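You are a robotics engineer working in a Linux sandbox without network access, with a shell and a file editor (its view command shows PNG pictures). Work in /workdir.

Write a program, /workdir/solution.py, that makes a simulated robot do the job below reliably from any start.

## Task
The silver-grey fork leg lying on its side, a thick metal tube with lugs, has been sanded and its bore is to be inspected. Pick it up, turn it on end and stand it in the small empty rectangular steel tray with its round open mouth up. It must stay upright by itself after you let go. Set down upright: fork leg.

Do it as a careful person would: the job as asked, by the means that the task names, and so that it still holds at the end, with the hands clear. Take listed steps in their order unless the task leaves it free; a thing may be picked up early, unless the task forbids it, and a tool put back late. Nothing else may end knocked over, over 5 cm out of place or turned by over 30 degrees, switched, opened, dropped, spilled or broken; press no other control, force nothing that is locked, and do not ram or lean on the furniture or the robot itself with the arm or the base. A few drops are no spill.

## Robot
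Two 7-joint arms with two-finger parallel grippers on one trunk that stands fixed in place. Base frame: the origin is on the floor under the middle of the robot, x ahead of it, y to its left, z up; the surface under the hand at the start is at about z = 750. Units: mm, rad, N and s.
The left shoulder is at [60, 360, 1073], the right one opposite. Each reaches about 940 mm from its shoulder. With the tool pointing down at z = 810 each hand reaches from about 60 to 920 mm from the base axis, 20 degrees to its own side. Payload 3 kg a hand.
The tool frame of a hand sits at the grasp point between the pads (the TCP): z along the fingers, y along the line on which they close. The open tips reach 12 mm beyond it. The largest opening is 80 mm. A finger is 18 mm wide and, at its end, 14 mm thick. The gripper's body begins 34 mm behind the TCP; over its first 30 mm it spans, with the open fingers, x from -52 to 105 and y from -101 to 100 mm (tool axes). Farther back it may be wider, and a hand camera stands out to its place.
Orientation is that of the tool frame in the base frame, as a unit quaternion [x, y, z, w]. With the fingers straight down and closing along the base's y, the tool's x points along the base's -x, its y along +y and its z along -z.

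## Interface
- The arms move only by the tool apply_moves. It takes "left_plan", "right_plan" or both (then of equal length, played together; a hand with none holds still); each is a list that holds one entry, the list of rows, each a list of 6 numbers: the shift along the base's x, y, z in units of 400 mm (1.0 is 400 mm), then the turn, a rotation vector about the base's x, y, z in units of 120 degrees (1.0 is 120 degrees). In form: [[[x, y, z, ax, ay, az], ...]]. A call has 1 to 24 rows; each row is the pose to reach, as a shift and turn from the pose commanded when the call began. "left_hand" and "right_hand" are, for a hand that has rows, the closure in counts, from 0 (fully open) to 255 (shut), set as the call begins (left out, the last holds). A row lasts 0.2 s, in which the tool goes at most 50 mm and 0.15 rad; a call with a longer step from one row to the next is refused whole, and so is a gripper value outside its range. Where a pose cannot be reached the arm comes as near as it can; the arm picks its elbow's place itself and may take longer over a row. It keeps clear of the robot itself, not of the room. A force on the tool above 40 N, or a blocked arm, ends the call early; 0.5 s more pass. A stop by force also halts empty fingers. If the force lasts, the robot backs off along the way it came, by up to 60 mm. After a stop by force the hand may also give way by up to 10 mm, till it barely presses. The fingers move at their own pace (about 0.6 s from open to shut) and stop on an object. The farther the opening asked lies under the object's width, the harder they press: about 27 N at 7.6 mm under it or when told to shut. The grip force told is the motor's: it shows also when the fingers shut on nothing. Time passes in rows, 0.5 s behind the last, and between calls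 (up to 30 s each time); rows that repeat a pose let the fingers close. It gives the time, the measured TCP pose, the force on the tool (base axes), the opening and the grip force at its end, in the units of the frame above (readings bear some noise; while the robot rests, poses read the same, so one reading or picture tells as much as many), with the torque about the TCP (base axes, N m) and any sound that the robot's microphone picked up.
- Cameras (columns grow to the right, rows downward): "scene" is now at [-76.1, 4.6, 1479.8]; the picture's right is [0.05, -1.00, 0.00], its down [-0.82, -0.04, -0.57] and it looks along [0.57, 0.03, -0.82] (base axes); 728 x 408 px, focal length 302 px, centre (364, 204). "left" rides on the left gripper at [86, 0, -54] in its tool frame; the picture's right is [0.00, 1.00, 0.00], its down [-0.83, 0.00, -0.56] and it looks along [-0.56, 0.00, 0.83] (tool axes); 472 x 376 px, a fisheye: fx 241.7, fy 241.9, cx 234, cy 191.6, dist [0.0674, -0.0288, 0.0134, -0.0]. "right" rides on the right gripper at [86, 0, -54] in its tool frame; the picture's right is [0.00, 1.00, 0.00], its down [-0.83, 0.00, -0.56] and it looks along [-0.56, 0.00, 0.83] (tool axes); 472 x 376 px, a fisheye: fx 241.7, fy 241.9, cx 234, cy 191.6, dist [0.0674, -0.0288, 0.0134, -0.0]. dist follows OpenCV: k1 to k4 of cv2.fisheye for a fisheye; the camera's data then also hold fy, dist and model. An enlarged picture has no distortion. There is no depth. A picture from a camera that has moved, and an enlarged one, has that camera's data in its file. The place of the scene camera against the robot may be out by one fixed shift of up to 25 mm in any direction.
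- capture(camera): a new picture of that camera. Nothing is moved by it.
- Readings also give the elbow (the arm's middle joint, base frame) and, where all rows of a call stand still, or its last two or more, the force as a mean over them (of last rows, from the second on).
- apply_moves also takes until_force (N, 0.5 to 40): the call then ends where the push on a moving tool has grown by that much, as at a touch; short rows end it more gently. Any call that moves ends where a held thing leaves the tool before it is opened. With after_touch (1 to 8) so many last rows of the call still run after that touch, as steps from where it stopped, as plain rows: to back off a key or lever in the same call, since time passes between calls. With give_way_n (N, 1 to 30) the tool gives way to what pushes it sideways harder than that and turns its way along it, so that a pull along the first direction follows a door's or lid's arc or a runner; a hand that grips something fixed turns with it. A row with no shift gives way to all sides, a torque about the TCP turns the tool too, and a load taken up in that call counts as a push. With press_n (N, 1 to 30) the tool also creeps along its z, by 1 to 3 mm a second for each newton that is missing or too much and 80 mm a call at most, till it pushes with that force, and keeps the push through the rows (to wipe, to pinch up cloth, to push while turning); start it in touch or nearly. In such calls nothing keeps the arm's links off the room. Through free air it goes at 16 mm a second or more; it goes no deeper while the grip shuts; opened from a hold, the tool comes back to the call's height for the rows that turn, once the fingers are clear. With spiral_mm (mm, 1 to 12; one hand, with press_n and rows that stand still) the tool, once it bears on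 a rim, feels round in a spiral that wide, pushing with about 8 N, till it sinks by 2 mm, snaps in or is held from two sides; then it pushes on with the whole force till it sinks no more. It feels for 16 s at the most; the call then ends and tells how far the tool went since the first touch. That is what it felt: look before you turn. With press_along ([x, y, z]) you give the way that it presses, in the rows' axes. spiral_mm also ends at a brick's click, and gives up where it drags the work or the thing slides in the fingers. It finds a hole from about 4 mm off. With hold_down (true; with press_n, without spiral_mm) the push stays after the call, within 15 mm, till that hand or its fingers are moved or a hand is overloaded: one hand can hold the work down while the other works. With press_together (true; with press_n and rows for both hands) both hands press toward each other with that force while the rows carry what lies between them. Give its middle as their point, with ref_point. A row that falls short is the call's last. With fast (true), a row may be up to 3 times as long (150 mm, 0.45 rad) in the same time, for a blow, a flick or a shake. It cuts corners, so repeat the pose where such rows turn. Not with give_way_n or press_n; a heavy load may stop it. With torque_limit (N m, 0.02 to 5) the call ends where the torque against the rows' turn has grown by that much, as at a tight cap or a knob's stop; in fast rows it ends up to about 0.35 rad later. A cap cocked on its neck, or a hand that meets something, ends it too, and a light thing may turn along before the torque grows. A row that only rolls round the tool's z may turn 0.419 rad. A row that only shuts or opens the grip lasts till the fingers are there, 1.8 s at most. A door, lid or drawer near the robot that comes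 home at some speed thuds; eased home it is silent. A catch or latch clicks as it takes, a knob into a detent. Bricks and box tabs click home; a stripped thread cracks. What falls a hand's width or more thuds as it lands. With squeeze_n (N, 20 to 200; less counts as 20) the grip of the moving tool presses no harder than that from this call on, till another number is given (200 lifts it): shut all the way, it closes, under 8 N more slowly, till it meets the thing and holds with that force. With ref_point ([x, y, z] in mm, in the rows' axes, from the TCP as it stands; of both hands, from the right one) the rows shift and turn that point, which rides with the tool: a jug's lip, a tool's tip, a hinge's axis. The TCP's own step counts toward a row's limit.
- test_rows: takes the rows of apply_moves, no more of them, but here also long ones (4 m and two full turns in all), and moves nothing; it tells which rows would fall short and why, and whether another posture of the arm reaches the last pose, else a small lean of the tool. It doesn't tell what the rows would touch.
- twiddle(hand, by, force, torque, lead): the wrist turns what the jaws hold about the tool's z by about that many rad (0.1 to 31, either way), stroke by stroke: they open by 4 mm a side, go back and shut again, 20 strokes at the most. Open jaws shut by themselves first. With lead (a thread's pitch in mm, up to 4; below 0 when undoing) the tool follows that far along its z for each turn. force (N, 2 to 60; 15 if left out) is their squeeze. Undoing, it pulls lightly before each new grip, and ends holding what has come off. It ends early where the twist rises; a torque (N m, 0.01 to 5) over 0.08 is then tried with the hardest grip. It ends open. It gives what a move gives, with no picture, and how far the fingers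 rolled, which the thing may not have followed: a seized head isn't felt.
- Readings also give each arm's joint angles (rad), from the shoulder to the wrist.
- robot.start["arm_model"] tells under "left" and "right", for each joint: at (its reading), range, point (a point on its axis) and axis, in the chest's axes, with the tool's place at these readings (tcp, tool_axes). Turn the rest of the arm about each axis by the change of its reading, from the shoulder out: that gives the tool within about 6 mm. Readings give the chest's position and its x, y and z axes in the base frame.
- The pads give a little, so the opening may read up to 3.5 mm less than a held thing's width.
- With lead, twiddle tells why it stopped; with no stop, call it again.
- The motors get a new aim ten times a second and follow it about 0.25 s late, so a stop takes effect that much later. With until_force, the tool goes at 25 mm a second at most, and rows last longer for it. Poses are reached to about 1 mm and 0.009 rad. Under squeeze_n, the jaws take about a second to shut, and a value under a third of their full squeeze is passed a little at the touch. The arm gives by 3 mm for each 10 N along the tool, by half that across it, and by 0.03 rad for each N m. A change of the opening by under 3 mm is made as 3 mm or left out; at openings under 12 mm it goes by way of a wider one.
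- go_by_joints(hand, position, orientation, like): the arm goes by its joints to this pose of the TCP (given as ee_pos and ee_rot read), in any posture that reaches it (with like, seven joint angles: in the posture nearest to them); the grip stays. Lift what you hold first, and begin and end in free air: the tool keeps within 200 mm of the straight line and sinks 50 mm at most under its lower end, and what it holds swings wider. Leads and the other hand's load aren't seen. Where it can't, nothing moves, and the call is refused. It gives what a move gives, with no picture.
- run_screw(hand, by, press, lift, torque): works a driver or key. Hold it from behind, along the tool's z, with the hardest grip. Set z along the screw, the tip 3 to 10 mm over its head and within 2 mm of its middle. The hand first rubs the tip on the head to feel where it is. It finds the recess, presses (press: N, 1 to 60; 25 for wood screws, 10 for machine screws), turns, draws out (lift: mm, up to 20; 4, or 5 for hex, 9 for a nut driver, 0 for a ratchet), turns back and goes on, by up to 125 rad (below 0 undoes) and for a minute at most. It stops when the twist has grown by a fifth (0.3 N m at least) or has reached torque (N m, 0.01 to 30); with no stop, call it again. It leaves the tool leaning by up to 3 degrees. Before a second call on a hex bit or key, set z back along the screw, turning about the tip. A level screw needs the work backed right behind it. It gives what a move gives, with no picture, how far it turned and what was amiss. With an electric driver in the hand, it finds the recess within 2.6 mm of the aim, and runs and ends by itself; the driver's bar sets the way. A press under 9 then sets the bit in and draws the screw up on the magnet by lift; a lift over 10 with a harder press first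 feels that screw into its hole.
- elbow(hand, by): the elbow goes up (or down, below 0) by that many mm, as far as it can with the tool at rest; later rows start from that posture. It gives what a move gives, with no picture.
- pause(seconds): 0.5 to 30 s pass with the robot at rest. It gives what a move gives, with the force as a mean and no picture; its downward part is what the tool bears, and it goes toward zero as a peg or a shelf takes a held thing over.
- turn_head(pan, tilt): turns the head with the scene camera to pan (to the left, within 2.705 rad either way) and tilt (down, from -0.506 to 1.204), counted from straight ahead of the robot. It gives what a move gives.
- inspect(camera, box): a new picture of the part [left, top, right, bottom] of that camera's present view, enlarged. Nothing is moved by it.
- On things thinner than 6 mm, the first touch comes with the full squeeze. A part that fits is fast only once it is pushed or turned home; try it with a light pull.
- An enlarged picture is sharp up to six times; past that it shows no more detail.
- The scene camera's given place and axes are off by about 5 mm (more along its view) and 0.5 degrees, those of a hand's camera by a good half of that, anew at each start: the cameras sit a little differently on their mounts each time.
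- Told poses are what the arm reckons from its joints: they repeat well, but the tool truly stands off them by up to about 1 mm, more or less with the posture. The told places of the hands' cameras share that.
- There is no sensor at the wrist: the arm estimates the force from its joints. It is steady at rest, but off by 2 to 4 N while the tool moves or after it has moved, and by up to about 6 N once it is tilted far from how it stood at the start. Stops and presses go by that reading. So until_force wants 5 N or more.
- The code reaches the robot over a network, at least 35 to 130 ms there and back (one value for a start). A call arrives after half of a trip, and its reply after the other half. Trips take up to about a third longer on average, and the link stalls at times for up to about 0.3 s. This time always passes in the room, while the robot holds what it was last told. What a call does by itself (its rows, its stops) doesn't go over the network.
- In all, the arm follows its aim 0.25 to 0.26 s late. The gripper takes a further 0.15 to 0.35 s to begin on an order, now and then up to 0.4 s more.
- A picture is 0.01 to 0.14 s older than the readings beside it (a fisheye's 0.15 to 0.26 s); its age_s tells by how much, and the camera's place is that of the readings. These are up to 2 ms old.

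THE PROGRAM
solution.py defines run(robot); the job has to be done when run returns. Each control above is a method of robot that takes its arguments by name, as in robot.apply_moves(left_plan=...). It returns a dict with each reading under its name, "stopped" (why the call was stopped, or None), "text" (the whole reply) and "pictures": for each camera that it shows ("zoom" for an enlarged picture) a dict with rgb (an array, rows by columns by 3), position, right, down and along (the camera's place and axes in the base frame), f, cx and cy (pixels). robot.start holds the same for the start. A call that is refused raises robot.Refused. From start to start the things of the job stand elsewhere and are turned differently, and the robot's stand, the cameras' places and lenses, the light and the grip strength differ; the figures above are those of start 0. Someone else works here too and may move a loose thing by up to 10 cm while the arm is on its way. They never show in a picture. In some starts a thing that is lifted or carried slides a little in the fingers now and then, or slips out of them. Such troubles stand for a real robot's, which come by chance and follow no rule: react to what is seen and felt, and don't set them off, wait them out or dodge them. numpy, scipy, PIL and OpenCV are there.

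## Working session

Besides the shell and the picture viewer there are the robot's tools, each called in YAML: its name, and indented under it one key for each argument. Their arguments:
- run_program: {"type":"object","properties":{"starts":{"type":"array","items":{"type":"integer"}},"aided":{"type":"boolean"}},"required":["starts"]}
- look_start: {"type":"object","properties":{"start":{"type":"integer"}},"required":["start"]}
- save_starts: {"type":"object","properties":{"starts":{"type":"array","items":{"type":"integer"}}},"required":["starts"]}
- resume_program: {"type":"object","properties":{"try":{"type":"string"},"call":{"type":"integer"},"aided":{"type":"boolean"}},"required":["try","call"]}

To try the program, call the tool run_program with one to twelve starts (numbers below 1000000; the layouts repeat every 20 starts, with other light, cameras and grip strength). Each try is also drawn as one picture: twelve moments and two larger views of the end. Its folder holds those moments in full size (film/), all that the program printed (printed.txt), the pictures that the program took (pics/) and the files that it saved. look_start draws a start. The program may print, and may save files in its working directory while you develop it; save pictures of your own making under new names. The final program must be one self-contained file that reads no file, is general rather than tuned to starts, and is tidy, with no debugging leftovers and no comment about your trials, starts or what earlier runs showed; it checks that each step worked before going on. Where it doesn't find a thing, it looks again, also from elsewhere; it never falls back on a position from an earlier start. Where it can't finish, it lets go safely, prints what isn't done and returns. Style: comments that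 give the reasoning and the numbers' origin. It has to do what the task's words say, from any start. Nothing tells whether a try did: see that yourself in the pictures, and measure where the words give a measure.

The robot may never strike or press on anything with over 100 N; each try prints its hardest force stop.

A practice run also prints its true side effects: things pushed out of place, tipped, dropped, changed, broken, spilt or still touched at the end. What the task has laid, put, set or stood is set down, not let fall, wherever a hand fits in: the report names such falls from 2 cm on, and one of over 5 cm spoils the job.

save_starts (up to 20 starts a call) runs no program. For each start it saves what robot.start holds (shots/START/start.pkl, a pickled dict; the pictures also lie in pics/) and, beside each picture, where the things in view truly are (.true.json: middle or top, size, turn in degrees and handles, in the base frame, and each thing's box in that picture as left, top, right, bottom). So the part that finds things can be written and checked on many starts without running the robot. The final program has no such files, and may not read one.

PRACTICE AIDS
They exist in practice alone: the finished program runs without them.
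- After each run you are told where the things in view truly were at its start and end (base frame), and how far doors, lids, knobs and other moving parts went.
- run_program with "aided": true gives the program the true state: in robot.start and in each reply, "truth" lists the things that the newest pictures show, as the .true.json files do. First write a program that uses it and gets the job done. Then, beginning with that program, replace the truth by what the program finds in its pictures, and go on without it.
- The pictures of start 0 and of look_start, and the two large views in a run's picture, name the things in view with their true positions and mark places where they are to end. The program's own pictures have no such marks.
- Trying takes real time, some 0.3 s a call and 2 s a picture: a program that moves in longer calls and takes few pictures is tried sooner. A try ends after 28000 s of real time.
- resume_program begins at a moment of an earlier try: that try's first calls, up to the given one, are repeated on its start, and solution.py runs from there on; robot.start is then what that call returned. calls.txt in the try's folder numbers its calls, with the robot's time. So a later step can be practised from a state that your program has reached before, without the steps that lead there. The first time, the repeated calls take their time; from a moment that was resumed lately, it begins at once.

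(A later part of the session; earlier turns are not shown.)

View /workdir/work/ends_a.png

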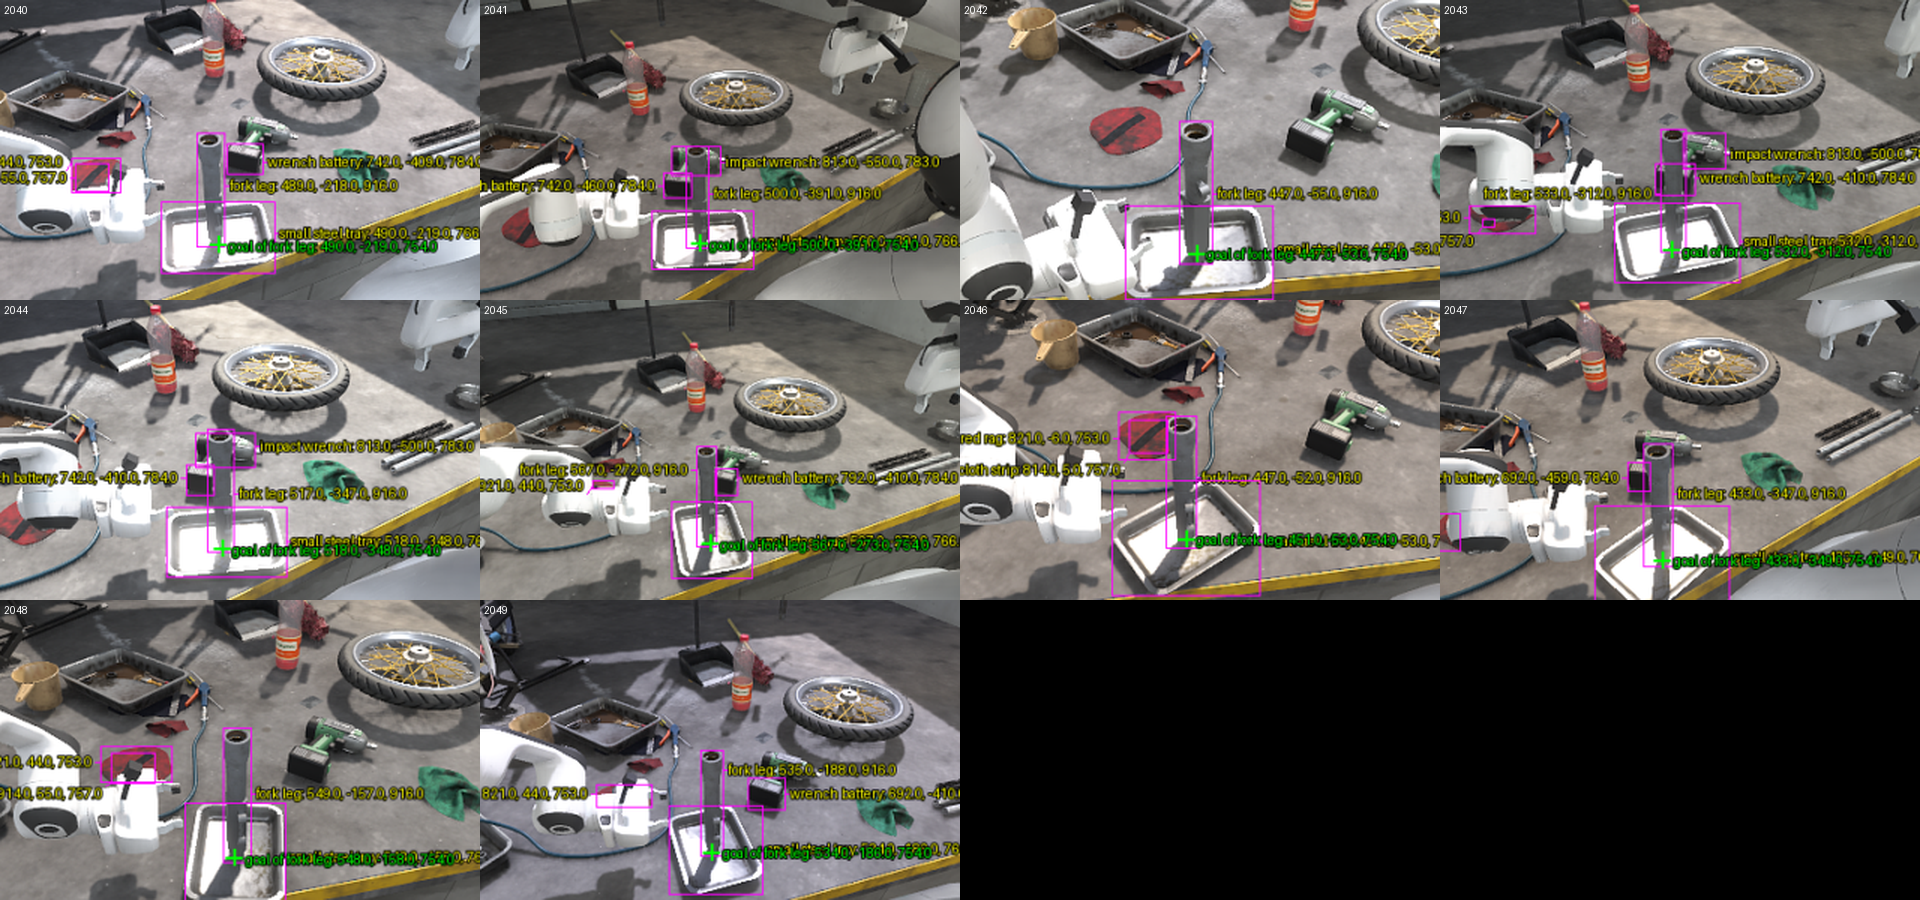

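View /workdir/work/ends_b.png

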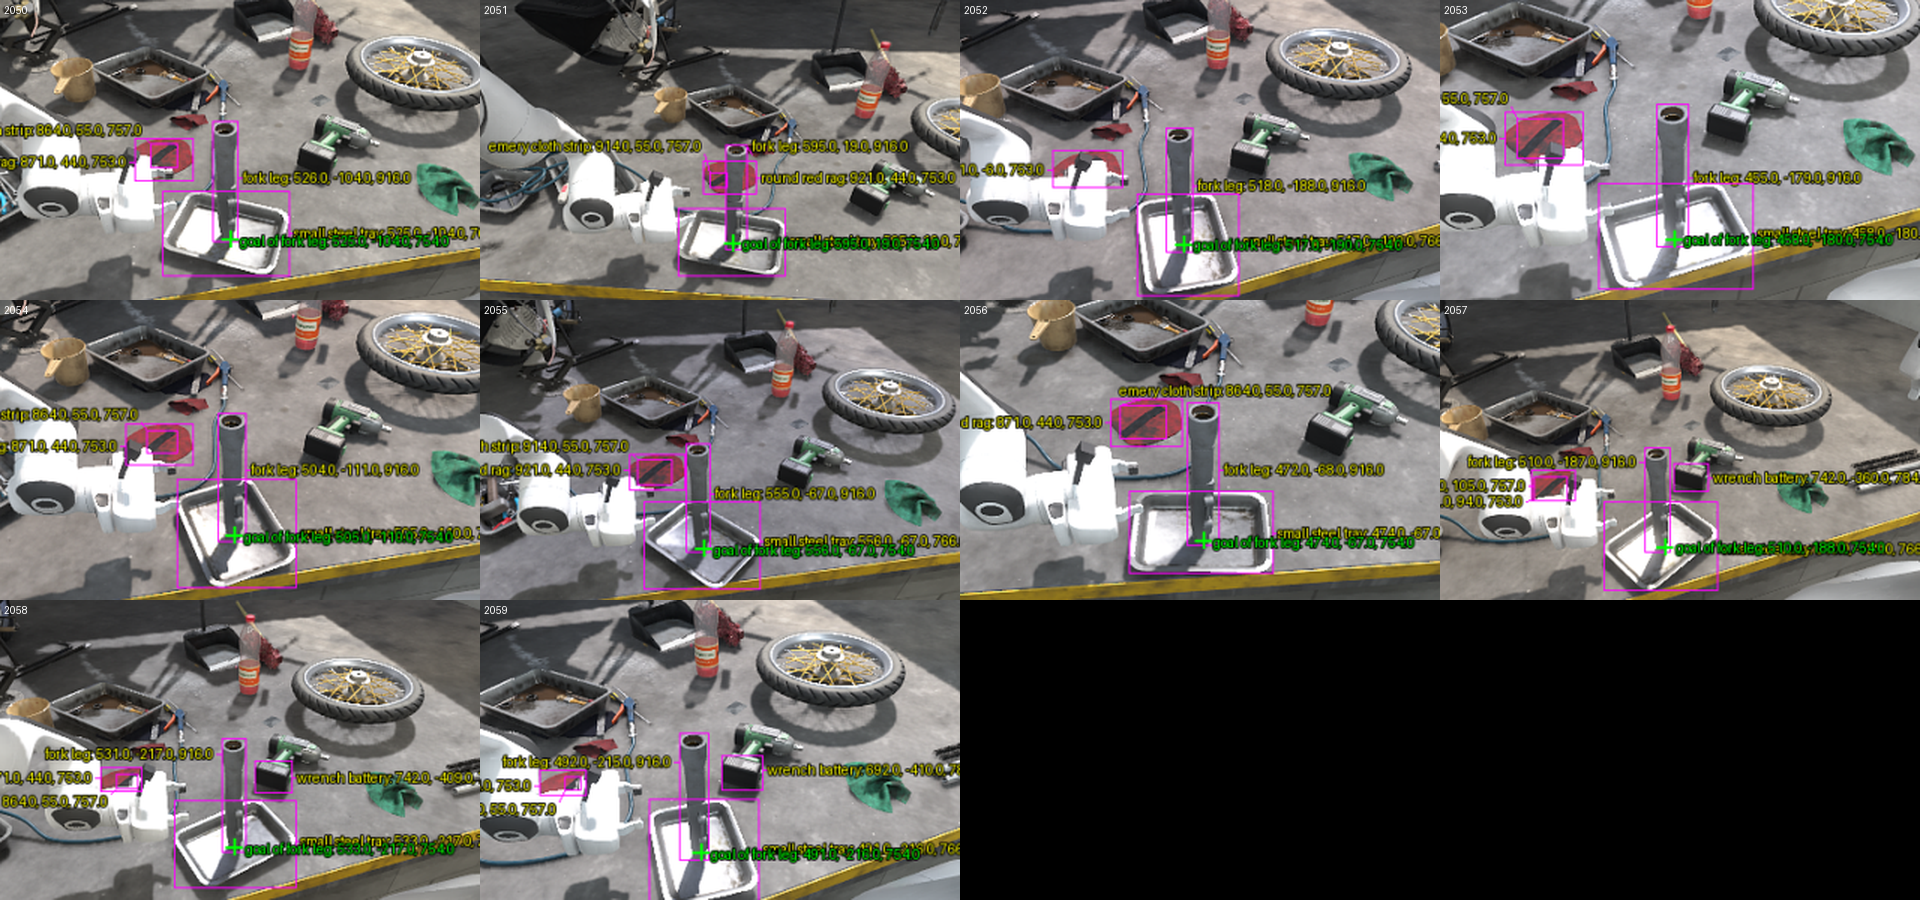

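```bash
cd /workdir; cmp solution.py runs/017_start2059/solution.py && cmp solution.py runs/016_start2040/solution.py && echo same
```

```text
same
```

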